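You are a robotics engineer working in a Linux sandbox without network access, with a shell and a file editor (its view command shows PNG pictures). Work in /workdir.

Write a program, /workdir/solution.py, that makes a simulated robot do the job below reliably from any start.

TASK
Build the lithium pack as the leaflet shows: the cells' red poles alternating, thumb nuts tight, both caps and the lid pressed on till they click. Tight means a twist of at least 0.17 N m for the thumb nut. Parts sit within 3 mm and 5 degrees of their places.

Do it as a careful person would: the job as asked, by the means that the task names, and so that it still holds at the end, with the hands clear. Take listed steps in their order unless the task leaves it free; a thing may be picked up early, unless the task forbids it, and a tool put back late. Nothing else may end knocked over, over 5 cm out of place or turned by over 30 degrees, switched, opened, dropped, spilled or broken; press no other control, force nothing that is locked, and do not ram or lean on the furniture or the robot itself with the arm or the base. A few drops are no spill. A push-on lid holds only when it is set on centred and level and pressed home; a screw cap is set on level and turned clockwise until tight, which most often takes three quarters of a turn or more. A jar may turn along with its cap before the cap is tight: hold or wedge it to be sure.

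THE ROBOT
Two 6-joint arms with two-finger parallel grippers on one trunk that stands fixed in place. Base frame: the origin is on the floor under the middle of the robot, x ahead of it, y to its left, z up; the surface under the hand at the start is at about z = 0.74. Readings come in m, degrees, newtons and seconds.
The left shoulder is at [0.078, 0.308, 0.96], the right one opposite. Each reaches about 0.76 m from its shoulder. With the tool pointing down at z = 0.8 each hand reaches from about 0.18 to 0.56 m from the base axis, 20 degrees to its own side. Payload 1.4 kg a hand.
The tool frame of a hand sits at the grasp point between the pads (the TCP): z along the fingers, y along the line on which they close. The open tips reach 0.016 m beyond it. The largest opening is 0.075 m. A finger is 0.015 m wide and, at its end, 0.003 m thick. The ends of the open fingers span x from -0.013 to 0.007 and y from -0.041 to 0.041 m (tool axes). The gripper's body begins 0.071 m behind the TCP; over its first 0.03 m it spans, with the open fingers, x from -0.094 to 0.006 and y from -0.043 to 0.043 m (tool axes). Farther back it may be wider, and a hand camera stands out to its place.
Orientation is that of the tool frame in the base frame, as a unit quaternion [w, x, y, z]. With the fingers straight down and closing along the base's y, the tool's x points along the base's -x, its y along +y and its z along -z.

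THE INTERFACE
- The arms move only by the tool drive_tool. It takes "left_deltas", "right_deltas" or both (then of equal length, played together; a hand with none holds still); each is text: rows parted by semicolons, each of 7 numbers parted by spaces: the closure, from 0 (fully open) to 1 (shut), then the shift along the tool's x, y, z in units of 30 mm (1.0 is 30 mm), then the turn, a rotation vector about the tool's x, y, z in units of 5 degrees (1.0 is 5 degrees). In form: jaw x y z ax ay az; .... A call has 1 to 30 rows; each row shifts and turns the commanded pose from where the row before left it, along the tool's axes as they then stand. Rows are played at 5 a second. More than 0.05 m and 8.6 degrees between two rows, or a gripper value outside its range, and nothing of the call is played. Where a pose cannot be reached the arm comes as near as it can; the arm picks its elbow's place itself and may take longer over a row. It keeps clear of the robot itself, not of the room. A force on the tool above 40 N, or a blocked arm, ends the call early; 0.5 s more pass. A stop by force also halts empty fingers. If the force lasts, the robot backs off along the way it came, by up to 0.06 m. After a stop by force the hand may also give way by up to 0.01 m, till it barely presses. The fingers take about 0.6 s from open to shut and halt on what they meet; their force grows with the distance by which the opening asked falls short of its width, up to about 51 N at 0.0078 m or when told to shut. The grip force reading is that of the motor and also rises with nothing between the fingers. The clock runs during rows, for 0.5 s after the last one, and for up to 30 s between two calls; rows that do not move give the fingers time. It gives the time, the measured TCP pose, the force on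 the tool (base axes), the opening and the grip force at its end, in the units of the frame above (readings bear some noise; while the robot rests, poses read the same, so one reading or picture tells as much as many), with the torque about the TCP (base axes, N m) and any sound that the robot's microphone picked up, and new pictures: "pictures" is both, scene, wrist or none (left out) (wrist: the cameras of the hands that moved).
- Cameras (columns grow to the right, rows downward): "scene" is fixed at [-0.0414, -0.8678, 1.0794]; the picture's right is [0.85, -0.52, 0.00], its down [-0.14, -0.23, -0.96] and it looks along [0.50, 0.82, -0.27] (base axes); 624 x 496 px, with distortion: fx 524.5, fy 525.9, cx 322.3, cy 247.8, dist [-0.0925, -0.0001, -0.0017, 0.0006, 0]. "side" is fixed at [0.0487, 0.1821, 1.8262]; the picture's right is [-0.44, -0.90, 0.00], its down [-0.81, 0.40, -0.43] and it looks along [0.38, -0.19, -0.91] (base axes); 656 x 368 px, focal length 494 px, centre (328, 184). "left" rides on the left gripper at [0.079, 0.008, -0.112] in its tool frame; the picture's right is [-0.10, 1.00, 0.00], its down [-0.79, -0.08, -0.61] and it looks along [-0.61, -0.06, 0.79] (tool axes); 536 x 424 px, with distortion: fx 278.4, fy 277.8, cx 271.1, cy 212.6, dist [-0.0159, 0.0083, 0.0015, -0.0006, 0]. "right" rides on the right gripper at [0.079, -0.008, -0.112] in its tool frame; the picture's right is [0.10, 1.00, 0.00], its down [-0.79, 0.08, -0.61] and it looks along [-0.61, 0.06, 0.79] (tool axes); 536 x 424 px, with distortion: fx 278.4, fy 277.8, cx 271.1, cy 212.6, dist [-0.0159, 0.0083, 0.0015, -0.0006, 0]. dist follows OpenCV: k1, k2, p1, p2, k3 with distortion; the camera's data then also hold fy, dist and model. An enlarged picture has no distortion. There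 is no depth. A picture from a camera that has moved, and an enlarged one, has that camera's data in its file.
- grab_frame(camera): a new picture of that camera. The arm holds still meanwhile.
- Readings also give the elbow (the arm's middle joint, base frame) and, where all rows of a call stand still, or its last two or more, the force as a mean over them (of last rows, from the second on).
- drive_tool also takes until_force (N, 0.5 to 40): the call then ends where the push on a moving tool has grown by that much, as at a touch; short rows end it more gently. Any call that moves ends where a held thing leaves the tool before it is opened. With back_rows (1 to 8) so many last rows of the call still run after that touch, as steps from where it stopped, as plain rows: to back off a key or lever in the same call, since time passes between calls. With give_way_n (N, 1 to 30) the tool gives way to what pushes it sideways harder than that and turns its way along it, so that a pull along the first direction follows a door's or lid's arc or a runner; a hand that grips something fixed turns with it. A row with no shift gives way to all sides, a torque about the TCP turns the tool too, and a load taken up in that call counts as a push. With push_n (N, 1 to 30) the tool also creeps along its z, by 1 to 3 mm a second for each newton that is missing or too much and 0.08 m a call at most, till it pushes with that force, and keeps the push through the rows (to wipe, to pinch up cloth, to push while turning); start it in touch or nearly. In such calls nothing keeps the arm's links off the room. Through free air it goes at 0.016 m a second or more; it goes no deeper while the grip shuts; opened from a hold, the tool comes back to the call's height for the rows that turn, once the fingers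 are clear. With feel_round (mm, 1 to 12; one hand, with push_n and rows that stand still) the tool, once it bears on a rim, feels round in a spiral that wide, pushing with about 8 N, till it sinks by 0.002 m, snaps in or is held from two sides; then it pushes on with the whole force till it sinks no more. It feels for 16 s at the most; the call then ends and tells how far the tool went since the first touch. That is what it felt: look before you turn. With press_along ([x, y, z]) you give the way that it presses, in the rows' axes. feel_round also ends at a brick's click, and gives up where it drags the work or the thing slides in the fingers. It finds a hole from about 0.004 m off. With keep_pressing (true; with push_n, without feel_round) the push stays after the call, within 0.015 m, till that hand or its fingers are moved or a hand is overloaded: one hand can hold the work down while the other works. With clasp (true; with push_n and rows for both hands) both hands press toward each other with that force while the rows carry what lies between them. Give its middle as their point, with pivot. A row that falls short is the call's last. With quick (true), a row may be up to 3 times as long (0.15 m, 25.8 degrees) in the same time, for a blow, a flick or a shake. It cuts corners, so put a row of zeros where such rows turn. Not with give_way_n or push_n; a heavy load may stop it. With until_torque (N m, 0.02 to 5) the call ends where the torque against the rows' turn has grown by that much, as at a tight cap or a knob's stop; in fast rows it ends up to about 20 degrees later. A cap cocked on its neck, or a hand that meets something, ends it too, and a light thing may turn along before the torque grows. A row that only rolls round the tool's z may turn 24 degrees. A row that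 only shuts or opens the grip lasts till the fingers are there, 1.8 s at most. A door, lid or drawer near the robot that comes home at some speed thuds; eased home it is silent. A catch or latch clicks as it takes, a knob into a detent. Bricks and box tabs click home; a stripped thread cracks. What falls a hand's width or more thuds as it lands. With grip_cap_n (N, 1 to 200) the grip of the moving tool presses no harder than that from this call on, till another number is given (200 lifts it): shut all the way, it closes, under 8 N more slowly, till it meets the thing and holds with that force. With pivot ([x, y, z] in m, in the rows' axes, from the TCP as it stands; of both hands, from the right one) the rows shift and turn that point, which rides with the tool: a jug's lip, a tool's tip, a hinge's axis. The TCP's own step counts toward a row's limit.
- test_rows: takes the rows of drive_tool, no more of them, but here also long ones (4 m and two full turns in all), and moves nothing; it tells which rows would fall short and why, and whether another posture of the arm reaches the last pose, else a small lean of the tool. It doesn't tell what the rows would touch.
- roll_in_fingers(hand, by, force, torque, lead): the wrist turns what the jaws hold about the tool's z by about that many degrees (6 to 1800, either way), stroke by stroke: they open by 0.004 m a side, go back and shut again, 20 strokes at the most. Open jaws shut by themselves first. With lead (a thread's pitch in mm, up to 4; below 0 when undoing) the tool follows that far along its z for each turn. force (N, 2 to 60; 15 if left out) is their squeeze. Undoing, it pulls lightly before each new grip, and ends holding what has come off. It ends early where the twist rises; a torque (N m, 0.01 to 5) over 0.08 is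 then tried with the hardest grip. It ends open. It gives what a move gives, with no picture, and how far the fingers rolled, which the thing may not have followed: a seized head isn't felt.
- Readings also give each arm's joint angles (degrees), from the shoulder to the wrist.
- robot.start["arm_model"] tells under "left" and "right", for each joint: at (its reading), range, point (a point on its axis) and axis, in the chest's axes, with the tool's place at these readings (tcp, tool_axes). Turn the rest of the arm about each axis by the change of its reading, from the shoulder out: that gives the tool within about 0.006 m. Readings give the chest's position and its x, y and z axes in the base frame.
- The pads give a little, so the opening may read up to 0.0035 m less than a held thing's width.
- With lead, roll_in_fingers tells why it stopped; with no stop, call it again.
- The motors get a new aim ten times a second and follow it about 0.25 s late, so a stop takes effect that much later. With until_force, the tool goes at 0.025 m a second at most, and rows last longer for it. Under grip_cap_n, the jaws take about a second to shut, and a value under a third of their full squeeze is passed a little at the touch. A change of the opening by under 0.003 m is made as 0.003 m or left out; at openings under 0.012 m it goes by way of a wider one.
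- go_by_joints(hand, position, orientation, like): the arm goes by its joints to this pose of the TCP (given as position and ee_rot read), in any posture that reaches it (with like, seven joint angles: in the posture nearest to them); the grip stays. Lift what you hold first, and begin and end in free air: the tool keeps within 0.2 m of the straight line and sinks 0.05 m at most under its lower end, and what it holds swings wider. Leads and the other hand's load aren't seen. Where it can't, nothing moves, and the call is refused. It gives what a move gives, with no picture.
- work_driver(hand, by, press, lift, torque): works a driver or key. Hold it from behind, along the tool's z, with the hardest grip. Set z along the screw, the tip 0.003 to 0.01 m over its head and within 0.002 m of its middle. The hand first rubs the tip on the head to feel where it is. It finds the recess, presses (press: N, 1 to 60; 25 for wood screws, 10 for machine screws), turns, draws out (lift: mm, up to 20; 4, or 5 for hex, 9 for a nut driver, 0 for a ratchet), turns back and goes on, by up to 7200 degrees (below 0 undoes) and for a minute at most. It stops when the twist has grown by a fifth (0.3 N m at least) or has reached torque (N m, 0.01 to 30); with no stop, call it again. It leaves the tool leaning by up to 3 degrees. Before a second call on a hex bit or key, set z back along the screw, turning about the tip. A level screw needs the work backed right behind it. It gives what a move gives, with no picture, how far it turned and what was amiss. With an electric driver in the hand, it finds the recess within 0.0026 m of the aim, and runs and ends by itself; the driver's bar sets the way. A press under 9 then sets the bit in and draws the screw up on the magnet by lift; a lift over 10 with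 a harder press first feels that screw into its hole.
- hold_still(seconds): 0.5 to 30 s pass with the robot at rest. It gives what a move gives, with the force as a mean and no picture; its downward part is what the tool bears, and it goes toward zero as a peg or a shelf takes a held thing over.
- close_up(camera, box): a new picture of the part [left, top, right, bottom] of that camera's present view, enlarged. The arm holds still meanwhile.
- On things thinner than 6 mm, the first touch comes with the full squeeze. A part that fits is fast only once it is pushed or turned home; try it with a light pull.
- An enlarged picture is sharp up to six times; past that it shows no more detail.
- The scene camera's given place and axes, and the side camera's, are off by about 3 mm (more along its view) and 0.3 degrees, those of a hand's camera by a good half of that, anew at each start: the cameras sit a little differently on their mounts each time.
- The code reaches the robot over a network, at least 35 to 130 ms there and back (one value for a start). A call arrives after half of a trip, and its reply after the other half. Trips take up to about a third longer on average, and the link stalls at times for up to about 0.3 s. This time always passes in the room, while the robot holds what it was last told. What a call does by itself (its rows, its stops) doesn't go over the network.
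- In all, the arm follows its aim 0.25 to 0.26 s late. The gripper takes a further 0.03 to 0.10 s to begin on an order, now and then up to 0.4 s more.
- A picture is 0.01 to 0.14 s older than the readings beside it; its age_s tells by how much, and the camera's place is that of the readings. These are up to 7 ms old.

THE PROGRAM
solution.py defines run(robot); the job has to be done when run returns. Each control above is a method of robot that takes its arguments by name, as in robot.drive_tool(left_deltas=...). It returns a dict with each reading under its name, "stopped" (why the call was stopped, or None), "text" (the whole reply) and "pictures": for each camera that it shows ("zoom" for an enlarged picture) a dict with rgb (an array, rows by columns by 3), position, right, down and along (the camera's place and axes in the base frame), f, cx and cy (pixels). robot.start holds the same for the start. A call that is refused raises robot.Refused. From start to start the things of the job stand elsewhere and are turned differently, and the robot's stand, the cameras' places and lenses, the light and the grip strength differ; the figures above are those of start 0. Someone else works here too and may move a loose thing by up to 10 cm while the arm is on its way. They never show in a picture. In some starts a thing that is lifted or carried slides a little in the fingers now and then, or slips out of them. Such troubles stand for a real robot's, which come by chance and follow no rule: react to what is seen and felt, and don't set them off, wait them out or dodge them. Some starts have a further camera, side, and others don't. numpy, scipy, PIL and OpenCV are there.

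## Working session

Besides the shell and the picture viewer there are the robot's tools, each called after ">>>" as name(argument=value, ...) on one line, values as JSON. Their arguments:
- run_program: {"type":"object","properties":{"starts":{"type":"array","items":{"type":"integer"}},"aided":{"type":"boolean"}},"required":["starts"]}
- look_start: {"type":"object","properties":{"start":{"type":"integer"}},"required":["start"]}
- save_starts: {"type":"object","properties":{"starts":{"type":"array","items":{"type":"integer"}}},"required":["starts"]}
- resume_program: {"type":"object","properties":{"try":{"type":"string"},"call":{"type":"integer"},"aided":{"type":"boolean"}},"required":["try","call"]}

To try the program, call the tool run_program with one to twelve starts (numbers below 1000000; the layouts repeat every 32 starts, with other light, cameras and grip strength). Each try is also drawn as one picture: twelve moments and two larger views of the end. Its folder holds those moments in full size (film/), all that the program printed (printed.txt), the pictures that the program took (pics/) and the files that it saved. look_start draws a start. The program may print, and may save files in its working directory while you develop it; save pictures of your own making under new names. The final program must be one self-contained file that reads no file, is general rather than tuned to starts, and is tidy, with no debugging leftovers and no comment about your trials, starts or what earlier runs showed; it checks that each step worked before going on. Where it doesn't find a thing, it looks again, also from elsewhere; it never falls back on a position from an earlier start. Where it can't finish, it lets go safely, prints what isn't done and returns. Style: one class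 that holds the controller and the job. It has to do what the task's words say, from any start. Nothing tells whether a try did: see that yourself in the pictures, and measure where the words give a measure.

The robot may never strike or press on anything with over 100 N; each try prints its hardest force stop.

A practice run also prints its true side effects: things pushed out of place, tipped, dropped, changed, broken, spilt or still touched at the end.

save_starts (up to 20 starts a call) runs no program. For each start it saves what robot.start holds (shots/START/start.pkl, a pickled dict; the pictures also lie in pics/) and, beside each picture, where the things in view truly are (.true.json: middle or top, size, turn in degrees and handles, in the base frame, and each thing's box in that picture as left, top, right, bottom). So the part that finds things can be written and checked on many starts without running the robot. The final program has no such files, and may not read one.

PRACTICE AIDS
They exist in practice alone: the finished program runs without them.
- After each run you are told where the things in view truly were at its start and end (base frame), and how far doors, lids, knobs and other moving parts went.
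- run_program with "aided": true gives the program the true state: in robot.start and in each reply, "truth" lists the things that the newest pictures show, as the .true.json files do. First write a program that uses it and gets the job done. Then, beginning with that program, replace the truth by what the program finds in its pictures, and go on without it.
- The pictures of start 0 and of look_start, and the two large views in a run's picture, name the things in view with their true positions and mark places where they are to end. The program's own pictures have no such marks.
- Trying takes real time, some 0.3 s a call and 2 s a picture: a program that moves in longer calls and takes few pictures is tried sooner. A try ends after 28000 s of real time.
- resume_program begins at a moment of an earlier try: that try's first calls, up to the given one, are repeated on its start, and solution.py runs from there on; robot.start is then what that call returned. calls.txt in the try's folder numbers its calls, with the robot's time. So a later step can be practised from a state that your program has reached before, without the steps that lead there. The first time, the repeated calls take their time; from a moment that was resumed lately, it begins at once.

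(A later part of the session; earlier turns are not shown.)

```bash
cd /workdir && cat src/80_job.py
```

```text
    # ------------------------------------------------------------ looking again

    def look_at(self, point):
        """Takes a picture of a point from a viewpoint chosen by chance among the easy ones."""
        yaws, tilts, ranges = np.array(list(product(np.arange(-90, 91, 30) * DEG, np.arange(0, 46, 15) * DEG, (0.24, 0.3, 0.36)))).T
        views = []
        for hand in self.hands:
            x, y, _ = point - hand.base
            poses = (planar(*point, np.arctan2(y, x) + yaws) @ rigid(turn=-tilts[:, None] * Y) @ DOWN
                     @ rigid(-hand.mount[:3, 3] - np.outer(ranges, (-0.3, 0, 0.95))))
            good = (leeway(self.reach(hand, poses)) > 3 * DEG) & (self.room(hand, poses, hand_balls(WIDEST)) > 0.03) & (poses[:, 2, 3] > TABLE + 0.15)
            costs = 6 * ranges + tilts + 4 * norm(poses[:, :3, 3] - hand.pose[:3, 3], axis=1) + self.dice.uniform(0, 1.5, len(poses))
            views += [Record(cost=cost, hand=hand, pose=pose) for cost, pose in zip(costs[good], poses[good])]
        if views:
            best = min(views, key=by_cost)
            self.employ(best.hand)
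            self.travel(best.hand, best.pose)
            self.set_jaws(best.hand, WIDEST)
            return self.look(best.hand)

    def search(self, wanted):
        """Looks for missing things wherever they are likeliest: near their last trace, and where no picture has shown the table."""
        spots = np.stack(np.meshgrid(np.arange(self.table[0, 0] - 0.02, 0.7, 0.02), np.arange(-0.7, 0.7, 0.02), TABLE), -1)[:, :, 0]
        odds = 0.2 + (abs(spots[..., 1] - self.table[:, 1].mean()) < np.ptp(self.table[:, 1]) / 2 + 0.05)
        for trace in [thing.trace for thing in wanted if not thing.known and thing.trace is not None]:
            odds += 100 * np.exp(-norm(spots[..., :2] - trace, axis=2) / 0.06)
        for _ in range(20):
            if all(thing.known for thing in wanted):
                return
            point = spots.reshape(-1, 3)[cv2.GaussianBlur(odds, (0, 0), 1.5).argmax()]
            view = self.look_at(point)
            odds *= np.where(norm(spots - point, axis=2) < 0.05, 0.6, 1)
            if view:
                seen = apply(inv(view.hand.camera), spots)
                shade, inside = pick(np.where(self.widen(self.hidden(view, None, False), 8), -1, view.shades), project(view.lens, seen))
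                odds *= np.where(inside & (shade >= 0) & (norm(seen, axis=2) < 0.45), 0.6 - 0.4 * LIKENESS[shade, 0], 1)
        for thing in wanted:
            thing.trace = None

    def watch(self, hand, *things):
        """Takes a picture in which some things have to show, unless they are hidden."""
        for _ in range(2):
            view = self.look(hand)
            missing = [thing for thing in things if thing.misses or not thing.known]
            if not missing:
                return view
        for thing in missing:
            if thing.parent is None or thing.misses > 5 and thing.parent not in self.hands:
                self.forget(thing)
        raise RuntimeError(f"the {missing[0].kind} is not where it should be")

    def line_up(self, hand, things, target, slack, point=np.eye(4)):
        """Nudges and looks in turn until the tool is at a pose that depends on where some things are seen."""
        for _ in range(4):
            self.settle(hand, target(), slack, point)
            self.watch(hand, *things)
            if self.near(hand, target(), 1.3 * slack, point):
                return
        if not self.near(hand, target(), slack + 3 * MM, point):
            raise RuntimeError(f"the {hand.name} hand does not line up with the {things[0].kind}")

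    # ------------------------------------------------------------ taking and putting

    def take(self, move):
        """Grips a thing, having made sure by sight that it is still there and the fingers are free."""
        hand, thing, grip = move.hand, move.thing, GRIPS[move.thing.kind]
        width, skew, planned = grip.widths[move.grasp], twist(inv(move.take) @ move.skew @ move.take), self.world(thing)
        opening = opening_for(thing.kind, width, move.skew)

        def grasp(height=0.0):
            return raised(self.world(thing) @ move.skew @ move.take, height)

        self.tried.append(grasp())
        self.employ(hand)
        self.set_jaws(hand, opening)
        self.travel(hand, self.above(hand, grasp(grip.bite + LIFT), 0.012))
        view = self.watch(hand, thing)
        if thing.kind == "cell" and not thing.parent:
            self.face(thing, [view])
        shift = twist(inv(planned) @ self.world(thing))
        if norm(shift[:3]) > 0.015 or norm(shift[3:]) > 10 * DEG or self.clearance(grasp()[None], hand_balls(opening), [thing])[0] < -MM:
            raise RuntimeError(f"things have moved round the {thing.kind}")
        self.line_up(hand, [thing], lambda: grasp(grip.bite + 0.006), 1.5 * MM)
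        try:
            self.glide(hand, grasp())
            self.line_up(hand, [thing], grasp, 1.2 * MM)
            self.set_jaws(hand, 0)
            if abs(hand.opening + MM - width) > 0.004 + 0.005 * grip.hinged[move.grasp] + 0.03 * norm(skew[3:]):
                raise RuntimeError(f"the fingers missed the {thing.kind}")
        except RuntimeError:
            self.set_jaws(hand, max(opening, hand.opening + 0.008 * (hand.jaw == 1)))
            self.glide(hand, grasp(grip.bite + LIFT))
            if thing.parent is not self.rack:
                self.forget(thing)
            raise
        if norm(skew) > 0.01:
            self.attach(thing, hand, inv(move.take), adjoint(move.take) @ (scatter(3, 1, 3, 2, 3, 2) + np.outer(skew, skew) / 9) @ adjoint(move.take).T)
        else:
            kept = np.array([1, 0, 1, 0, 1, thing.kind in ROUND])
            self.hand_over(thing, hand, inv(move.take), kept, scatter(0.3, 0.2, 0.3, 0.1, 0.5, 0.3), move.take)
        hand.held, thing.grasp = thing, move.grasp

    def lift(self, hand, height):
        """Takes up the held thing's weight, goes straight up and sees that it comes along."""
        hand.weight = GRIPS[hand.held.kind].weight
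        self.glide(hand, self.above(hand, self.tool_at(hand, hand.wanted), height))
        self.watch(hand, hand.held)

    def release(self, hand, parent, level=None):
        """Lets the held thing's weight down and opens the fingers; it then rests upright, or as in a given pose."""
        thing = hand.held
        self.relax(hand)
        if level is None:
            level = (inv(parent.pose) if parent else np.eye(4)) @ self.world(thing)
            level = planar(*level[:2, 3], level[2, 3] if parent else TABLE, heading(level))
        self.set_jaws(hand, opening_for(thing.kind, GRIPS[thing.kind].widths[thing.grasp]))
        self.hand_over(thing, parent, level, np.array([1, 1, parent is not None, 0, 0, 1]),
                       scatter(0.6, 0.6, 0.6 * bool(parent), 0.3, 0.3, 1), rigid(turn=-twist(level)[3:]))
        hand.held = None

    def withdraw(self, hand, thing):
        """Draws the open fingers clear of a thing and sees that it stays."""
        self.glide(hand, self.above(hand, hand.pose, GRIPS[thing.kind].bite + LIFT))
        self.watch(hand, thing)

    def set_down(self, move, anyhow):
        """Puts the held thing on a free spot of the table; with anyhow, also where it comes to rest too high."""
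        hand, thing = move.hand, move.thing
        spot = move.spot @ move.put @ inv(GRIPS[thing.kind].poses[move.grasp]) @ self.turn_of(thing)
        self.travel(hand, raised(spot, 0.025) @ inv(thing.pose))
        self.look(hand)
        if any(apart(thing.kind, spot, other.kind, self.world(other)) < 0.005 for other in self.others(thing)):
            raise RuntimeError("the spot on the table is taken")
        self.settle(hand, raised(spot, 0.006) @ inv(thing.pose), 3 * MM, thing.pose)
        self.glide(hand, raised(spot, -0.004) @ inv(thing.pose), 0.005)
        if (self.world(thing) - spot)[2, 3] > 0.009 and not anyhow:
            self.tried.append(hand.pose)
            self.lift(hand, 0.03)
            raise RuntimeError("something lies on the spot on the table")
        self.release(hand, None, spot)
        self.withdraw(hand, thing)

    @staticmethod
    def turn_of(thing):
        """Which of its like-looking turns a thing has in the fingers."""
        grip = GRIPS[thing.kind]
        turn = heading(grip.poses[thing.grasp] @ thing.pose)
        return planar(0, 0, 0, turn if thing.kind in ROUND else np.round(turn / np.pi) * np.pi)

    def offset(self, seat, part):
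        """A part's pose as seen from its seat."""
        return inv(self.case.pose @ self.goal(seat)) @ self.world(part)

    def insert(self, move, seat):
        """Lines the held part up over its seat and lowers it in.

        A landing on the rim tells how deep the part sits in the fingers and how the arm drifts; it then tries round about."""
        hand, part, grip = move.hand, move.thing, GRIPS[seat.kind]
        turn, aside, drift = move.put @ inv(grip.poses[move.grasp]), np.zeros(3), np.zeros(3)

        def tool(height):
            return self.case.pose @ self.goal(seat) @ rigid(aside + height * Z) @ turn @ self.turn_of(part) @ inv(part.pose)

        self.tried.append(tool(0))
        self.travel(hand, self.above(hand, tool(grip.rise), 0.01))
        self.watch(hand, self.case)
        self.clicked = False
        for aim in ROUND_ABOUT:
            aside = aim - drift
            self.line_up(hand, [self.case, part], lambda: tool(grip.entry + HOVER), 0.6 * MM, part.pose)
            hover = self.tool_at(hand, hand.wanted)
            self.glide(hand, tool(max(grip.entry - 0.015, -0.004)), 0.005)
            landing = self.offset(seat, part)[:3, 3]
            inside = landing[2] < grip.entry - 0.0035
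            if not inside and not self.clicked:
                self.touch(part, landing[2] - grip.entry + 0.5 * MM)
                self.glide(hand, raised(hover, 0.002))
            if inside or self.clicked:
                seat.part = part
                return self.glide(hand, tool(-0.003))
            drift += 0.6 * np.clip(landing - aim, -3 * MM, 3 * MM) * [1, 1, 0]
            self.watch(hand, part)
        self.lift(hand, grip.rise - grip.entry)
        raise RuntimeError(f"the {part.kind} does not go in")

    def fasten(self, hand, seat):
        """Makes the part in a seat fast, lets go and checks how it sits."""
        part = seat.part
        if seat.kind == "nut":
            self.tighten(hand, seat)
        else:
            self.press_home(hand, seat)
            self.release(hand, self.case)
        self.withdraw(hand, part)
        self.inspect(seat)

    def inspect(self, seat):
        """A seat is done if its part is fast and in place; a part that is beside it or on its rim counts as loose again."""
        offset = self.offset(seat, seat.part)
        aside, up, tilt = norm(offset[:2, 3]), offset[2, 3], np.arccos(min(offset[2, 2], 1))
        seat.done = seat.fast and aside < 4 * MM and up < 3 * MM and tilt < 5 * DEG
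        if aside > 6 * MM or up > GRIPS[seat.kind].entry - 2 * MM:
            seat.part, seat.fast = None, False

    def press_home(self, hand, seat):
        """Presses a part down: a loose fit lightly, a push fit ever harder until it clicks."""
        if seat.kind not in CLICKING:
            self.bear(hand, -3.0)
            seat.fast = True
        for force in (8, 14, 20, 24, 28):
            if not seat.fast:
                try:
                    self.bear(hand, -force)
                finally:
                    seat.fast = self.clicked

    def swing(self, hand, nut, tool, sense, widest, **options):
        """Turns the tool round a nut, clockwise for sense 1, as far as the arm can follow."""
        axis = rigid(self.world(nut)[:3, 3])
        tools = axis @ planar(0, 0, 0, -sense * np.arange(0, widest, 4) * DEG) @ inv(axis) @ tool
        path = self.reach(hand, tools)
        free = (leeway(path) > min(5 * DEG, leeway(path[0]) - DEG)) & (self.clearance(tools, hand_balls(hand.opening), [nut]) > -MM)
        return self.follow(hand, path[:2 + np.r_[free[2:], False].argmin()], **options)

    def tighten(self, hand, seat):
        """Screws a nut down stroke by stroke, until two strokes in a row end at the twist that makes it tight."""
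        nut, stops = seat.part, 0

        def grasp():
            return planar(*self.world(nut)[:3, 3], heading(self.tool_at(hand, hand.wanted) @ inv(ON_NUT))) @ ON_NUT

        for _ in range(16):
            stopped = self.swing(hand, nut, self.tool_at(hand, hand.wanted), 1, 250, until_torque=TIGHT)["stopped"]
            stops = stops + 1 if "torque" in str(stopped) else 0
            if hand.held:
                self.release(hand, self.case)
            else:
                self.set_jaws(hand, opening_for("nut", GRIPS["nut"].widths[0]))
            self.loosen(nut, scatter(0, 0, 0.7, 0, 0, 0))
            if stops == 2:
                seat.fast = True
                return
            self.swing(hand, nut, grasp(), -1, 60 if stops else 250)
            self.line_up(hand, [nut], grasp, 1.5 * MM)
            self.set_jaws(hand, 0)

    # ------------------------------------------------------------ the job

    def carry(self, move):
        if not move.hand.held:
            grip, in_case = GRIPS[move.thing.kind], move.thing.parent is self.case
            self.take(move)
            self.lift(move.hand, max(grip.bite + LIFT, in_case * grip.rise))

    def shift(self, move, anyhow=False):
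        if np.isinf(move.cost):
            raise RuntimeError("there is no free spot in reach")
        if GRIPS[move.thing.kind].hinged[move.grasp]:
            return self.stand_up(move)
        self.carry(move)
        self.set_down(move, anyhow)

    def stand_up(self, move):
        """Hinges a flat cell up by its studs, lets go and looks how it stands."""
        hand, cell = move.hand, move.thing
        self.take(move)
        self.forget(cell)
        hand.held, cell.trace = None, move.spot[:2, 3]
        self.follow(hand, self.reach(hand, move.tools @ inv(move.tools[0]) @ hand.pose), 0.01)
        self.relax(hand)
        self.set_jaws(hand, WIDEST)
        self.glide(hand, self.above(hand, hand.pose, 0.03))
        self.look(hand)
        self.search([cell])

    def shove(self, move):
        """Pushes a thing with the shut fingertips and looks where it has come to lie."""
        hand, thing = move.hand, move.thing
        self.employ(hand)
        self.set_jaws(hand, 0)
        self.travel(hand, raised(self.world(thing) @ move.tools[0], 0.04))
        self.watch(hand, thing)
        tools = self.world(thing) @ move.tools
        self.glide(hand, tools[0])
        self.settle(hand, tools[0], 2 * MM)
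        self.forget(thing)
        thing.trace = move.spot[:2, 3]
        self.follow(hand, self.reach(hand, tools), 0.008)
        self.glide(hand, tools[-2])
        self.glide(hand, self.above(hand, tools[-2], 0.04))
        self.search([thing])

    def dislodge(self, seat):
        """Where no part for a seat can be taken, looks for them afresh and, if that does not help, shoves one."""
        for part in self.loose(seat.kind):
            self.forget(part)
        self.search(self.of_kind(seat.kind))
        if self.plan(seat) is None:
            moves = [self.plan_shove(part) for part in self.loose(seat.kind) if not part.parent]
            moves += [self.plan_roll(lid) for lid in self.of_kind("tipped lid")]
            if np.isfinite(list(map(by_cost, moves))).any():
                self.shove(min(moves, key=by_cost))

    def slide_case(self, move):
        hand = move.hand
        self.take(move)
        tools = move.spot @ inv(move.spot[0]) @ hand.pose
        self.follow(hand, self.reach(hand, tools), 0.012)
        self.settle(hand, tools[-1], 4 * MM, self.case.pose, 6 * DEG)
        self.release(hand, None)
        self.loosen(self.case, scatter(3, 3, 0, 0, 0, 2))
        self.withdraw(hand, self.case)

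    def bring_case(self):
        """One step towards having the case where the hands reach all its seats; True once it is there."""
        move = self.plan_case()
        if move is None:
            return True
        if not move.blockers:
            return self.slide_case(move)
        for thing in move.blockers:
            self.shift(self.relay(thing, keep_off=[("case", pose, 0.04) for pose in move.spot]))

    def make_room(self):
        """One step towards clearing away the small parts that the cells would hem in; True once there are none."""
        pack = [Record(kind="pack", parent=None, pose=self.case.pose)]
        for part in self.loose():
            if part.kind in SMALL and np.min(self.takes(part, self.loose(), pack)[0]) > np.min(self.takes(part, self.loose())[0]) + RELAY:
                move = self.relay(part)
                if np.isfinite(move.cost):
                    return self.shift(move)
        return True

    def fill(self, seat):
        """One step towards filling a seat; True once it is filled."""
        if seat.part:
            self.inspect(seat)
        move = None if seat.done else self.plan(seat)
        if seat.done:
            return True
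        if move is None:
            if self.bring_case():
                self.dislodge(seat)
        elif seat.part:
            self.take(move)
            self.fasten(move.hand, seat)
        elif move.spot is None:
            self.carry(move)
            self.insert(move, seat)
            self.fasten(move.hand, seat)
        else:
            self.shift(move)
        return seat.done

    def empty(self, hand):
        """Lets go of what a hand holds: where it stands if it stands, else on a free spot of the table."""
        thing = hand.held
        self.drive(hand, np.zeros((2, 6)))
        if hand.opening < GRIPS[thing.kind].widths[thing.grasp] - 0.005:
            hand.held, hand.weight = None, 0.0
            self.forget(thing)
        elif thing is self.case or any(seat.part is thing for seat in self.seats):
            self.release(hand, None if thing is self.case else self.case)
            self.withdraw(hand, thing)
        else:
            self.shift(self.relay(thing), anyhow=True)
            self.forget(thing)

    def recover(self):
        """Frees the hands after a mishap, and looks for what is lost."""
        for hand in self.hands:
            if hand.held:
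                self.empty(hand)
            elif hand.jaw == 1:
                self.set_jaws(hand, hand.opening + 0.01)
        self.search([thing for thing in self.things if not thing.known and thing.trace is not None])

    def persist(self, step, *arguments):
        """Repeats a step until it reports success, with a recovery after each mishap."""
        trouble = None
        for _ in range(14):
            try:
                if trouble:
                    self.recover()
                trouble = None
                if step(*arguments):
                    return
            except RuntimeError as error:
                trouble = error
        raise RuntimeError(trouble or "a part is missing or out of reach")

    def clear_hands(self):
        for hand in self.hands:
            if hand.held:
                self.empty(hand)
            self.park(hand)
        return True

    def build(self):
        try:
            self.survey()
            self.search(self.things)
            if not self.case.known:
                raise RuntimeError("the case is not to be found")
            self.persist(self.bring_case)
            self.persist(self.make_room)
            for seat in self.seats:
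                self.persist(self.fill, seat)
        except (RuntimeError, self.robot.Refused) as error:
            print(f"Stopped, as {error}. Not done:", ", ".join(seat.name for seat in self.seats if not seat.done))
        try:
            self.persist(self.clear_hands)
        except (RuntimeError, self.robot.Refused) as error:
            print(f"The hands are not clear, as {error}.")
```

```bash
cd /workdir && cat src/60_class.py
```

```text
# ---------------------------------------------------------------- the controller and the job

ON_TABLE, MISFIT = scatter(0, 0, 0.25, 0.1, 0.1, 0), scatter(0.3, 0.3, 0.6, 0.25, 0.25, 0.25)
# How a thing may have moved unseen: in the fingers, on another thing, on the table.
SLIDE, JOG, PUSH = scatter(3, 3, 5, 4, 4, 4), scatter(2, 2, 3, 2, 2, 3), scatter(7, 7, 0, 0, 0, 7)
OFFSETS, PLAY, SAG, STAND, MOUNT = (slice(k, k + 6) for k in range(0, 30, 6))
ARM_ERRORS = np.r_[np.array([0.3, 0.5, 0.35, 4, 1.3, 3.2, 0.06, 0.08, 0.05, 0.08, 0.08, 0.1, 0, 0.02, 0.05, 0.08, 0.17, 0]) * DEG,
                   np.sqrt(np.diag(scatter(20, 6, 4, 0.17, 0.55, 0.28))), np.sqrt(np.diag(scatter(1.3, 1.3, 2.2, 0.2, 0.2, 0.2)))]
USUAL_SAG, USUAL_STAND = np.array([[0, 0.08, 0.07, 0.7, 1.06, 0], [0, 0, 0, 0, -0.88, 0]]) * DEG
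BACKLASH = np.array([0.12, 0, 0, 0, 0.05, 0.02]) * DEG
# Viewpoints of the left hand (x, y, z, yaw, outward tilt); the right hand's are mirrored.
VIEWPOINTS = [(0.25, 0.10, 1.00, -10, -8), (0.33, 0.11, 1.00, -20, 14), (0.34, 0.27, 0.98, -100, 0), (0.38, 0.38, 1.00, 10, 16),
              (0.33, 0.27, 0.98, 80, 0), (0.25, 0.42, 1.00, 25, -8)]
PARKED = (0.20, 0.50, 1.00, 50, 0)
by_cost = attrgetter("cost")


class PackBuilder:
    def __init__(self, robot):
        self.robot = robot
        self.shapes = {kind: assemble(solids) for kind, solids in SOLIDS.items()}
        self.skins = {kind: skin(solids) for kind, solids in SOLIDS.items()}
        self.hands = [self.new_hand(name, number) for number, name in enumerate(("left", "right"))]
        kinds = [kind for kind, count in STOCK.items() for _ in range(count)]
        self.things = [Record(name=f"{kind} {k}", kind=kind, parent=None, pose=np.eye(4), known=False, lost=False, trace=None, misses=0,
                              columns=slice(60 + 6 * k, 66 + 6 * k)) for k, kind in enumerate(kinds)]
        self.case, self.rack = self.things[:2]
        self.body = Record(name="body", kind="body", parent=None, pose=np.eye(4))
        self.covariance = np.zeros((60 + 6 * len(kinds),) * 2)
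        self.seats = [Record(name=f"{kind} at ({x}, {y})", kind=kind, pose=planar(x * MM, y * MM, z * MM, yaw * DEG),
                             part=None, fast=False, done=False) for kind, x, y, z, yaw in LEAFLET]
        self.table, self.clicked, self.tried, self.dice = None, False, [], np.random.default_rng(0)
        self.doubt_arms()

    def new_hand(self, name, number):
        start = self.robot.start
        points = np.array(start["arm_model"][name]["point"]) + start["chest position"]
        hand = Record(name=name, side=1 - 2 * number, base=np.r_[points[0, :2], points[1, 2]], parent=None, held=None,
                      columns=slice(30 * number, 30 * number + 30), errors=np.zeros(30), lash=np.zeros(6), trim=np.zeros(6), weight=0.0,
                      aim=self.reading(start, name), opening=start[name + "_opening"], jaw=0.0, white=None,
                      posture=start[name + "_joint angles"], adrift=False)
        hand.mount = inv(hand.aim) @ self.picture_pose(start["pictures"][name])
        hand.joints = hand.wanted = joints_for(hand.base, hand.aim)
        return hand

    @staticmethod
    def reading(reply, name):
        return rigid(reply[name + "_position"], Rotation.from_quat(np.roll(reply[name + "_ee_rot"], -1)).as_rotvec())

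    @staticmethod
    def picture_pose(picture):
        axes = np.c_[picture["right"], picture["down"], picture["along"]]
        return rigid(picture["position"], Rotation.from_matrix(axes).as_rotvec())

    def of_kind(self, kind):
        return [thing for thing in self.things if thing.kind == kind]

    # ------------------------------------------------------------ the filter

    def doubt_arms(self):
        """Starts the arms' errors afresh: large in each joint, but small at the tool in a usual pose."""
        self.covariance[:] = 0
        for hand in self.hands:
            hand.errors[:] = 0
            hand.errors[SAG], hand.errors[STAND] = USUAL_SAG, USUAL_STAND
            self.covariance[hand.columns, hand.columns] = np.diag(ARM_ERRORS**2)
            now, hand.joints = hand.joints, joints_for(hand.base, rigid(hand.base + [0.32, 0, -0.1]) @ DOWN)
            self.refresh(hand)
            rows = (adjoint(inv(hand.pose)) @ hand.jacobian)[:3]
            shared = self.covariance @ rows.T
            self.covariance -= shared @ solve(rows @ shared + np.eye(3) * (2 * MM)**2, shared.T)
            self.joints_now(hand, now)

    def loads(self, hand, joints):
        """The torques on the joints from the arm itself, and from what the hand bears."""
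        frames = chain(hand.base, joints)
        middle = apply(hand.held.pose, np.array([[0, 0, 0.05]])) if hand.held else np.zeros((1, 3))
        return own_torques(frames), torques(frames, apply(frames[..., 6, :, :], middle)[..., 0, :], hand.weight)

    def bend(self, hand, joints):
        """By how much the true joint angles exceed their readings."""
        return hand.errors[OFFSETS] + hand.errors[PLAY] + hand.lash + hand.errors[SAG] * sum(self.loads(hand, joints))

    @staticmethod
    def stand(hand):
        return rigid(hand.base) @ motion(hand.errors[STAND]) @ rigid(-hand.base)

    def refresh(self, hand):
        """Works out the true tool and camera poses, and how they depend on the arm's errors."""
        frames = self.stand(hand) @ chain(hand.base, hand.joints + self.bend(hand, hand.joints))
        hand.pose, hand.camera = frames[6], frames[6] @ hand.mount @ motion(hand.errors[MOUNT])
        axes = (frames[:6, :3, :3] @ AXES[..., None])[..., 0]
        screws = np.c_[np.cross(frames[:6, :3, 3], axes), axes].T
        hand.jacobian = np.zeros((6, len(self.covariance)))
        hand.jacobian[:, hand.columns][:, :24] = np.c_[screws, screws, screws * sum(self.loads(hand, hand.joints)),
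                                                       adjoint(rigid(hand.base))]

    def joints_now(self, hand, joints):
        """Takes in new joint readings; the play in the joints is the less known the more they moved."""
        moved = abs(joints - hand.joints)
        kept = np.exp(-moved.sum() / 0.6 - moved / (1.0 * DEG))
        columns = np.arange(len(self.covariance))[hand.columns][PLAY]
        hand.errors[PLAY] *= kept
        self.covariance[columns] *= kept[:, None]
        self.covariance[:, columns] *= kept
        self.covariance[columns, columns] += (1 - kept**2) * ARM_ERRORS[PLAY]**2
        hand.lash = np.clip(hand.lash + hand.joints - joints, -BACKLASH, BACKLASH)
        hand.joints = joints
        self.refresh(hand)

    def world(self, thing):
        return self.world(thing.parent) @ thing.pose if thing.parent else thing.pose

    def jacobian(self, thing):
        """How a thing's place in the world depends on the filter's state."""
        if hasattr(thing, "jacobian"):
            return thing.jacobian
        rows = self.jacobian(thing.parent).copy() if thing.parent else np.zeros((6, len(self.covariance)))
        if thing.columns:
            rows[:, thing.columns] = adjoint(self.world(thing))
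        return rows

    def attach(self, thing, parent, pose, spread):
        """Gives a thing a new parent (the table, a hand, the rack or the case) and pose on it."""
        thing.parent, thing.pose, thing.known, thing.misses = parent, pose, True, 0
        self.covariance[thing.columns] = self.covariance[:, thing.columns] = 0
        self.loosen(thing, spread)

    def hand_over(self, thing, parent, ideal, kept, spread, frame=np.eye(4)):
        """Passes a thing to a new parent.  Seen at a frame on it, only the kept parts of its offset from an ideal pose remain."""
        place = self.world(thing) @ frame
        offset = twist(inv((self.world(parent) if parent else np.eye(4)) @ ideal @ frame) @ place) * kept
        change = np.eye(len(self.covariance))
        change[thing.columns] = (adjoint(frame) @ np.diag(kept) @ adjoint(inv(place))
                                 @ (self.jacobian(thing) - (self.jacobian(parent) if parent else 0)))
        self.covariance = change @ self.covariance @ change.T
        thing.parent, thing.pose = parent, ideal @ frame @ motion(offset) @ inv(frame)
        self.loosen(thing, adjoint(frame) @ spread @ adjoint(frame).T)

    def loosen(self, thing, spread):
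        self.covariance[thing.columns, thing.columns] += free_motions(thing.kind, spread)

    def foresee(self, hand, thing):
        """A thing's pose in the camera, with its dependence on the state."""
        rows = self.jacobian(thing) - hand.jacobian
        rows[:, hand.columns][:, MOUNT] -= adjoint(hand.camera)
        return inv(hand.camera) @ self.world(thing), adjoint(inv(self.world(thing))) @ rows

    def correct(self, rows, fit):
        """Updates the whole state by one thing's fit."""
        shared = self.covariance @ rows.T
        gain = shared @ inv(np.eye(6) + fit.information @ rows @ shared)
        change = gain @ fit.pull
        self.covariance -= gain @ fit.information @ shared.T
        self.covariance = (self.covariance + self.covariance.T) / 2
        for thing in self.things:
            thing.pose = thing.pose @ motion(change[thing.columns])
        for hand in self.hands:
            hand.errors += change[hand.columns]
            self.refresh(hand)

    def touch(self, part, excess):
        """Takes in that a held part stands on the pack, lower by an excess than it was thought to be."""
        if abs(excess) > 2 * MM:
            self.loosen(part, own_axes(self.world(part), SLIDE) / 4)
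        information = np.outer(np.r_[Z, 0, 0, 0], np.r_[Z, 0, 0, 0]) / MM**2
        self.correct(adjoint(inv(self.world(part))) @ (self.jacobian(part) - self.jacobian(self.case)),
                     Record(information=information, pull=-excess * information[2]))

    # ------------------------------------------------------------ seeing

    def take_picture(self, hand, box=None):
        if box is None:
            picture = self.robot.grab_frame(camera=hand.name)["pictures"][hand.name]
        else:
            picture = self.robot.close_up(camera=hand.name, box=[int(v) for v in box])["pictures"]["zoom"]
        return self.develop(hand, picture)

    def develop(self, hand, picture):
        rgb, lens = picture["rgb"], np.array([picture["f"], picture.get("fy", picture["f"]), picture["cx"] - 0.5, picture["cy"] - 0.5])
        if "dist" in picture:
            matrix = np.array([[lens[0], 0, lens[2]], [0, lens[1], lens[3]], [0, 0, 1]])
            rgb = cv2.undistort(rgb, matrix, np.array(picture["dist"], float))
        return Record(hand=hand, lens=lens, rgb=rgb.astype(np.float32), raw=rgb, opening=hand.opening, seen=[],
                      whole=(np.zeros(2, int), np.array(rgb.shape[1::-1])),
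                      joints=joints_for(hand.base, self.picture_pose(picture) @ inv(hand.mount)))

    def prepare(self, view):
        """Sorts a picture's colours and masks out the gripper."""
        hand = view.hand
        self.joints_now(hand, view.joints)
        view.shades = shades(view.raw, hand.white)
        view.gripper = assemble(gripper_solids(view.opening))
        items = [(view.gripper, inv(hand.camera) @ hand.pose)] + self.items(view, [hand.held] if hand.held else [])
        view.blocked = self.widen(render(view.lens, view.whole, items).owner == 0, 3 + view.lens[0] / 280)

    @staticmethod
    def widen(mask, pixels):
        return cv2.dilate(mask.astype(np.uint8), np.ones((2 * int(pixels) + 1,) * 2, np.uint8)) > 0

    def items(self, view, things):
        return [(self.shapes[thing.kind], inv(view.hand.camera) @ self.world(thing)) for thing in things]

    def others(self, thing=None):
        """The known things but for this one and what rides on it."""
        return [t for t in self.things if t.known and t is not thing and (thing is None or t.parent is not thing)]

    def riders(self, thing):
        return [t for t in self.things if t.parent is thing]

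    def surface(self, thing, company):
        """The skin of a thing together with that of others, in its axes, less what they cover of each other."""
        members = [(other.kind, inv(self.world(thing)) @ self.world(other)) for other in [thing] + company]
        points = np.vstack([np.c_[apply(pose, self.skins[kind][:, :3]), self.skins[kind][:, 3:6] @ pose[:3, :3].T, self.skins[kind][:, 6:]]
                            for kind, pose in members])
        for kind, pose in members * bool(company):
            ahead = apply(inv(pose), points[:, :3] + np.multiply.outer((0.005, 0.017), points[:, 3:6])) / MM
            for dx, dy, z0, z1, x, y in BOXES[kind]:
                bare = (abs(ahead - (x, y, (z0 + z1) / 2)) > np.array([dx, dy, z1 - z0]) / 2).any(2).all(0)
                points, ahead = points[bare], ahead[:, bare]
        return points

    def marks(self, view, thing, pose, reach):
        """The outline of a thing at a pose, as far as nothing hides it."""
        if thing.kind == "fingers":
            shape, around, blocked = view.gripper, [], np.zeros_like(view.blocked)
            blocked[int(view.lens[3]) + 25:] = True
        else:
            shape, blocked = self.shapes[thing.kind], view.blocked
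            around = [(self.shapes[t.kind], pose @ t.pose) for t in self.riders(thing)] + self.items(view, self.others(thing) + [self.body])
        pixels = project(view.lens, apply(pose, shape.corners))
        low, high = np.clip([pixels.min(0) - 7 - reach, pixels.max(0) + 8 + reach], 1, view.whole[1] - 1).astype(int)
        if (high - low).min() < 12:
            return None
        scene = render(view.lens, (low, high), [(shape, pose)] + around, 2 if view.lens[0] < 500 else 1)
        marks = outline(view, shape, pose, scene, blocked, reach)
        marks.pose = pose
        return marks if marks.sharp.sum() >= 6 else None

    def align(self, view, thing, guess, spread, step, reach):
        """Fits a thing's edges to the picture, starting a small motion away from its guessed pose."""
        marks, size = None, np.diag([1, 1, 1] + [0.7 * norm(np.ptp(self.shapes.get(thing.kind, view.gripper).corners, axis=0))] * 3)
        for reach in [r for r in (36, 24, 16, 10, 6) if r < 1.3 * reach] + [4, 3]:
            pose = guess @ motion(step)
            if marks is None or norm(size @ twist(inv(marks.pose) @ pose)) * view.lens[0] > 2.5 * pose[2, 3] or reach == 4 < marks.reach / 2:
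                marks = self.marks(view, thing, pose, reach)
                if marks is None:
                    return None
                marks.reach = reach
            target, found = find_edges(view, marks, pose, reach)
            for _ in range(3):
                pose = guess @ motion(step)
                seen = apply(pose, marks.points)
                error = target - (project(view.lens, seen) * marks.normals).sum(1)
                slope = marks.normals * view.lens[:2] / seen[:, 2:]
                slope = np.c_[slope, -(slope * seen[:, :2]).sum(1) / seen[:, 2]] @ pose[:3, :3]
< truncated lines 257-335 >
...s)), PUSH / 2, 100))
                 for pose in [np.eye(4), *found @ planar(np.array([0, -50, 50, -100, 100]) * MM, 0)]]
        self.case.pose = self.case.pose @ max(found, key=merit)
        self.loosen(self.case, PUSH / 4)

    def track_fingers(self, view):
        """The open fingers show how the camera sits on the hand."""
        fingers = Record(name="fingers", kind="fingers", parent=view.hand, pose=np.eye(4), columns=None)
        guess, rows = self.foresee(view.hand, fingers)
        fit = self.align(view, fingers, guess, 3 * rows @ self.covariance @ rows.T, np.zeros(6), 9)
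        if fit and fit.quality > 0.5:
            self.correct(rows, blurred(fit, scatter(0.8, 0.8, 0.8, 1, 1, 1)))

    def discover(self, view, thing, farthest=0.82):
        """Searches the picture's unexplained part for a thing whose place is not known."""
        paints, sign, radius = (LOST_SIGNS if thing.lost else SIGNS)[thing.kind]
        paints, pitch, last = list(map(PAINTS.index, paints.split())), max(4, radius / 5) * MM, thing.pose
        nearest = 0.13 if self.table is None else self.table[0, 0] - 0.03
        spots = np.stack(np.meshgrid(np.arange(nearest, farthest, pitch), np.arange(-0.72, 0.72, pitch), TABLE + sign[2] * MM), -1)[:, :, 0]
        hidden = self.hidden(view, thing, False, paints if thing.lost else range(len(PAINTS)))
        seen = apply(inv(view.hand.camera), spots)
        shade, inside = pick(np.where(hidden, -1, view.shades), project(view.lens, seen))
        near = np.any([norm(spots[..., :2] - hand.base[:2], axis=2) < 0.74 for hand in self.hands], 0) & (norm(seen, axis=2) < 0.62)
        likeness = LIKENESS[shade][..., paints].max(-1) * (inside & (shade >= 0) & near)
        patch = np.subtract(*(cv2.GaussianBlur(likeness, (0, 0), radius * MM / pitch * k) for k in (0.5, 1.6)))
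        peaks = np.argwhere((patch > 0.15) & (patch == cv2.dilate(patch, np.ones((7, 7)))))
        for row, column in sorted(peaks, key=lambda peak: -patch[tuple(peak)])[:6]:
            finds, places = [], list(self.places(view, thing, spots[row, column], hidden))
            for pose, spread in places + [(last, 4 * PUSH + ON_TABLE)] * (thing is self.case and thing.trace is not None):
                if thing in (self.case, self.rack) and np.cos(heading(pose) - heading(last)) < 0:
                    pose = pose @ planar(0, 0, 0, np.pi)
                self.attach(thing, None, pose, spread)
                if thing.kind in ("case", "cell") and not self.riders(thing):
                    self.face(thing, [view])
                guess, rows = self.foresee(view.hand, thing)
                reach = view.lens[0] / (9 if thing is self.case else 30)
                fit = self.align(view, thing, guess, rows @ self.covariance @ rows.T, np.zeros(6), reach)
                if fit and fit.count >= 20 and self.plausible(view, thing, fit):
                    finds.append(Record(cost=fit.length * (0.6 - fit.quality), pose=thing.pose, spread=spread, rows=rows, fit=fit))
            if finds:
                best = min(finds, key=by_cost)
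                self.attach(thing, None, best.pose, best.spread)
                self.correct(best.rows, best.fit)
                for rider in self.riders(thing):
                    rider.known = True
                view.seen.append(thing)
                return True
        thing.pose, thing.known = last, False
        return False

    def find_seated(self, view, thing):
        """A lost part may have dropped into the seat that is being filled."""
        seat, last = min(self.seats, key=attrgetter("done")), thing.pose
        if thing.lost and seat.kind == thing.kind and not seat.part and self.case.known:
            self.attach(thing, self.case, self.goal(seat), JOG / 2)
            guess, rows = self.foresee(view.hand, thing)
            fit = self.align(view, thing, guess, rows @ self.covariance @ rows.T, np.zeros(6), 6)
            if fit and fit.count >= 20 and min(fit.quality, fit.weakest + 0.1) > 0.75:
                self.correct(rows, fit)
                seat.part, thing.lost = thing, False
                return True
            thing.pose, thing.parent, thing.known = last, None, False
        return False

    def find_tipped(self, view, thing):
        """A lost lid may lie on its side, with its label up."""
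        if thing.lost and thing.kind == "lid":
            thing.kind, thing.lost = "tipped lid", False
            if not self.discover(view, thing):
                thing.kind, thing.lost = "lid", True
        return thing.known

    def places(self, view, thing, spot, hidden):
        """The poses at which a thing fills a patch seen towards a spot.  A lost part may rest in any way, also on other things."""
        _, sign, radius = (LOST_SIGNS if thing.lost else SIGNS)[thing.kind]
        eye, points = view.hand.camera[:3, 3], self.surface(thing, self.riders(thing))
        decks = [other for other in self.others(thing) if thing.lost and other.kind in DECKS and (other is self.case) == (thing.kind == "lid")]
        for rest, deck in product(GRIPS[thing.kind].rests if thing.lost else [np.eye(4)], [None] + decks):
            middle = apply(rest, np.array([sign]) * MM)[0]
            level = self.world(deck)[2, 3] + DECKS[deck.kind] * MM if deck else TABLE
            origin, rest = rigid(eye + (spot - eye) * (eye[2] - level - middle[2]) / (eye[2] - spot[2])), rigid(-middle) @ rest
            if deck and apart(thing.kind, origin @ rest, deck.kind, self.world(deck)) > MM:
                continue
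            ground = scatter(0, 0, 4, 6, 6, 0) if deck else ON_TABLE
            roam = scatter(radius / 2, radius / 2, 0, 0, 0, 120 * (thing.kind not in ROUND or abs(rest[2, 2]) < 0.5)) + ground * bool(deck)
            seen = inv(view.hand.camera) @ origin
            step = motion(best_step(lambda steps: agreement(view, points, seen @ motion(steps) @ rest, hidden)[0], roam, 900))
            merit, covered, whole = agreement(view, points, seen @ step @ rest, hidden)
            if covered > 0.6 * whole and merit > 0.15 * covered:
                for yaw in (0, 180, 90, -90)[:1 if abs(rest[2, 2]) > 0.5 else 4 if thing.kind in ROUND else 2]:
                    pose = origin @ step @ planar(0, 0, 0, yaw * DEG) @ rest
                    yield pose, own_axes(pose, scatter(15, 15, 0, 0, 0, 15) + ground)

    def plausible(self, view, thing, fit):
        """Whether a fit counts as a find.

        The lid's handle is shorter than its label.  A small part has bare table round it, unlike its drawing on the leaflet."""
        if thing.kind == "lid":
            handle = self.widen(render(view.lens, view.whole, [(self.shapes["lid"], fit.pose)]).owner == 0, 2)
            merit, covered, _ = agreement(view, self.skins["lid"], fit.pose @ planar(np.array([-0.07, 0.07]), 0), view.blocked | handle)
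            if (merit > 0.1 * covered + 20).any():
                return False
        if thing.kind not in SMALL:
            return fit.quality > 0.6 and fit.weakest > 0.4
        middle = planar(*footprint(thing.kind, view.hand.camera @ fit.pose)[0], TABLE, np.arange(40) * 9 * DEG)
        ring = apply(inv(view.hand.camera) @ middle, np.array([[0.016, 0, 0], [0.022, 0, 0]]))
        shade, inside = pick(np.where(self.hidden(view, None, False), -1, view.shades), project(view.lens, ring))
        shade = shade[inside & (shade >= 0)]
        grounds = [0] if self.world(thing)[0, 3] > 0.53 else [0, PAINTS.index("white")]
        bare = LIKENESS[shade][:, grounds].max(1).mean() > 0.65 - 0.15 * thing.lost if len(shade) > 15 else thing.lost
        return bare and fit.quality > 0.75 - 0.1 * thing.lost - 0.1 * (view.lens[0] > 500)

    def forget(self, thing):
        """Gives up a thing's place; after the survey, a light part counts as lost and may have toppled."""
        thing.pose, thing.parent, thing.known, thing.kind = self.world(thing), None, False, thing.kind.removeprefix("tipped ")
        if not thing.lost:
            thing.trace = thing.pose[:2, 3]
        thing.lost = thing.kind in TOPPLING and self.table is not None
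        for seat in self.seats:
            if seat.part is thing:
                seat.part, seat.fast, seat.done = None, False, False

    def evidence(self, view, thing, missed):
        """By how many those seen of a thing and its riders outnumber those that should show and do not."""
        return sum((t in view.seen) - (t in missed) for t in [thing] + self.riders(thing))

    def study(self, view, farthest=0.82):
        """Follows the known things in a picture and searches it for the missing ones."""
        self.prepare(view)
        self.register(view)
        for thing in self.others():
            if thing.kind in SMALL and not thing.parent and self.clearance(thing.pose[None], CORE, [thing])[0] < -0.004:
                self.forget(thing)
        missed = [thing for thing in self.others()[::-1] if self.track(view, thing) is False]
        if self.case.known and self.evidence(view, self.case, missed) < -1:
            pack = [self.case] + self.riders(self.case)
            self.register_pack(view)
            view.seen = [thing for thing in view.seen if thing not in pack]
            missed = [thing for thing in missed if thing not in pack] + [thing for thing in pack if self.track(view, thing) is False]
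        for thing in self.others():
            evidence = self.evidence(view, thing, missed)
            thing.misses = 0 if evidence > 0 else thing.misses + (evidence < 0)
            if thing.misses > 1 and not thing.parent and (thing is not self.rack or self.riders(thing)):
                self.forget(thing)
        for kind in STOCK:
            for thing in sorted(self.of_kind(kind), key=attrgetter("lost"), reverse=True):
                if not (thing.known or thing.parent or self.find_tipped(view, thing) or self.discover(view, thing, farthest)
                        or self.find_seated(view, thing)):
                    break
        return view

    def shaken(self, view):
        """Whether a picture as a whole is off its place, as when the camera is not yet at rest."""
        self.prepare(view)
        scene = render(view.lens, view.whole, self.items(view, [t for t in self.others() if t.parent not in self.hands]), 0.25)
        rows, columns = np.nonzero(scene.owner >= 0)
        shifts = np.array(list(product(range(-24, 25, 6), repeat=2)))
        shade, inside = pick(np.where(view.blocked, -1, view.shades), 4 * np.c_[columns, rows] + shifts[:, None])
        inside &= shade >= 0
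        merits = (LIKENESS[shade, scene.paint[rows, columns]] * inside).sum(1) / (inside.sum(1) + 100)
        return merits.max() > merits[len(shifts) // 2] + 0.08

    def look(self, hand):
        """Takes and studies a picture.  How a lost part rests is told from an enlarged one."""
        view = self.take_picture(hand)
        if self.shaken(view):
            self.drive(hand, np.zeros((2, 6)))
            view = self.take_picture(hand)
        self.study(view)
        for thing in [thing for thing in view.seen if thing.lost]:
            pixels, size = project(view.lens, apply(self.foresee(hand, thing)[0], self.shapes[thing.kind].corners)), view.whole[1]
            half = size * np.clip(1.2 * (np.ptp(pixels, axis=0) / size).max(), 0.12, 0.5)
            middle = np.clip(pixels.mean(0), half, size - half)
            enlarged = self.take_picture(hand, np.r_[middle - half, middle + half])
            self.forget(thing)
            self.prepare(enlarged)
            thing.lost = not self.discover(enlarged, thing)
        return view

    def face(self, thing, views):
        """Turns the model of the case or of a cell so that its red marks lie where the pictures show them."""
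        marks, votes = self.skins[thing.kind][self.skins[thing.kind][:, 7] == PAINTS.index("red")], np.zeros(2)
        for view in views:
            self.prepare(view)
            both = inv(view.hand.camera) @ thing.pose @ planar(0, 0, 0, np.array([0, np.pi]))
            votes += agreement(view, marks, both, self.hidden(view, thing, True))[0]
        if votes[1] > votes[0] + 15:
            thing.pose = thing.pose @ planar(0, 0, 0, np.pi)
            self.covariance[thing.columns] *= np.tile([-1, -1, 1], 2)[:, None]
            self.covariance[:, thing.columns] *= np.tile([-1, -1, 1], 2)

    def map_table(self, views):
        """The usable table top: from its near edge, where it gets bright, as far as things stand on it."""
        ahead = np.arange(0.12, 0.4, 0.002)
        spots = np.stack(np.meshgrid(ahead, np.linspace(-0.35, 0.35, 71), TABLE), -1)[:, :, 0]
        sums = np.zeros((2, len(ahead)))
        for view in views:
            self.prepare(view)
            light = (view.raw[..., 1] / view.hand.white[1]) * ~self.hidden(view, None, False)
            light, inside = pick(light, project(view.lens, apply(inv(view.hand.camera), spots)))
            sums += (np.minimum(light, 0.8) * inside).sum(0), (inside & (light > 0)).sum(0)
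        light = np.where(sums[1] > 3, sums[0] / (sums[1] + 1e-9), 0.4)
        edge, sideways = ahead[6 + (light[6:] - light[:-6]).argmax()], [self.world(thing)[1, 3] for thing in self.others()]
        self.table = np.array([[max(edge + 0.01, 0.175), min(sideways)], [edge + 0.38, max(sideways)]])

    def survey(self):
        """Pictures the table from both hands, learns the arms' errors and finds all parts."""
        views = []
        for hand in self.hands:
            self.park(hand)
        for hand in self.hands:
            for viewpoint in VIEWPOINTS:
                self.travel(hand, self.viewpoint(hand, *viewpoint))
                views.append(self.take_picture(hand))
            self.park(hand)
        self.make_out(views)
        return views

    def make_out(self, views):
        now = [hand.joints for hand in self.hands]
        for hand in self.hands:
            pixels = np.vstack([view.raw[:170:4, ::4].reshape(-1, 3) for view in views if view.hand is hand]).astype(float)
            pixels = pixels[pixels[:, 0] > pixels[:, 2]]
            hand.white = np.median(pixels[pixels.sum(1) > np.percentile(pixels.sum(1), 55)], 0)
        for x, spacer in zip((-0.055, 0, 0.055), self.of_kind("spacer")):
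            spacer.parent, spacer.pose = self.rack, rigid((x, 0, 0.008))
        for _ in range(2):
            self.doubt_arms()
            for thing in self.things:
                thing.known &= thing.kind not in SMALL
                self.loosen(thing, scatter(0.5, 1, 0.3, 0.3, 0.7, 0.5) if thing.parent else scatter(8, 8, 0, 0, 0, 4) + ON_TABLE)
            for view in views:
                self.prepare(view)
                self.track_fingers(view)
                self.study(view, farthest=0.56)
        for view in views:
            self.study(view)
        if self.case.known:
            self.face(self.case, views)
        self.map_table(views)
        for hand, joints in zip(self.hands, now):
            self.joints_now(hand, joints)
```

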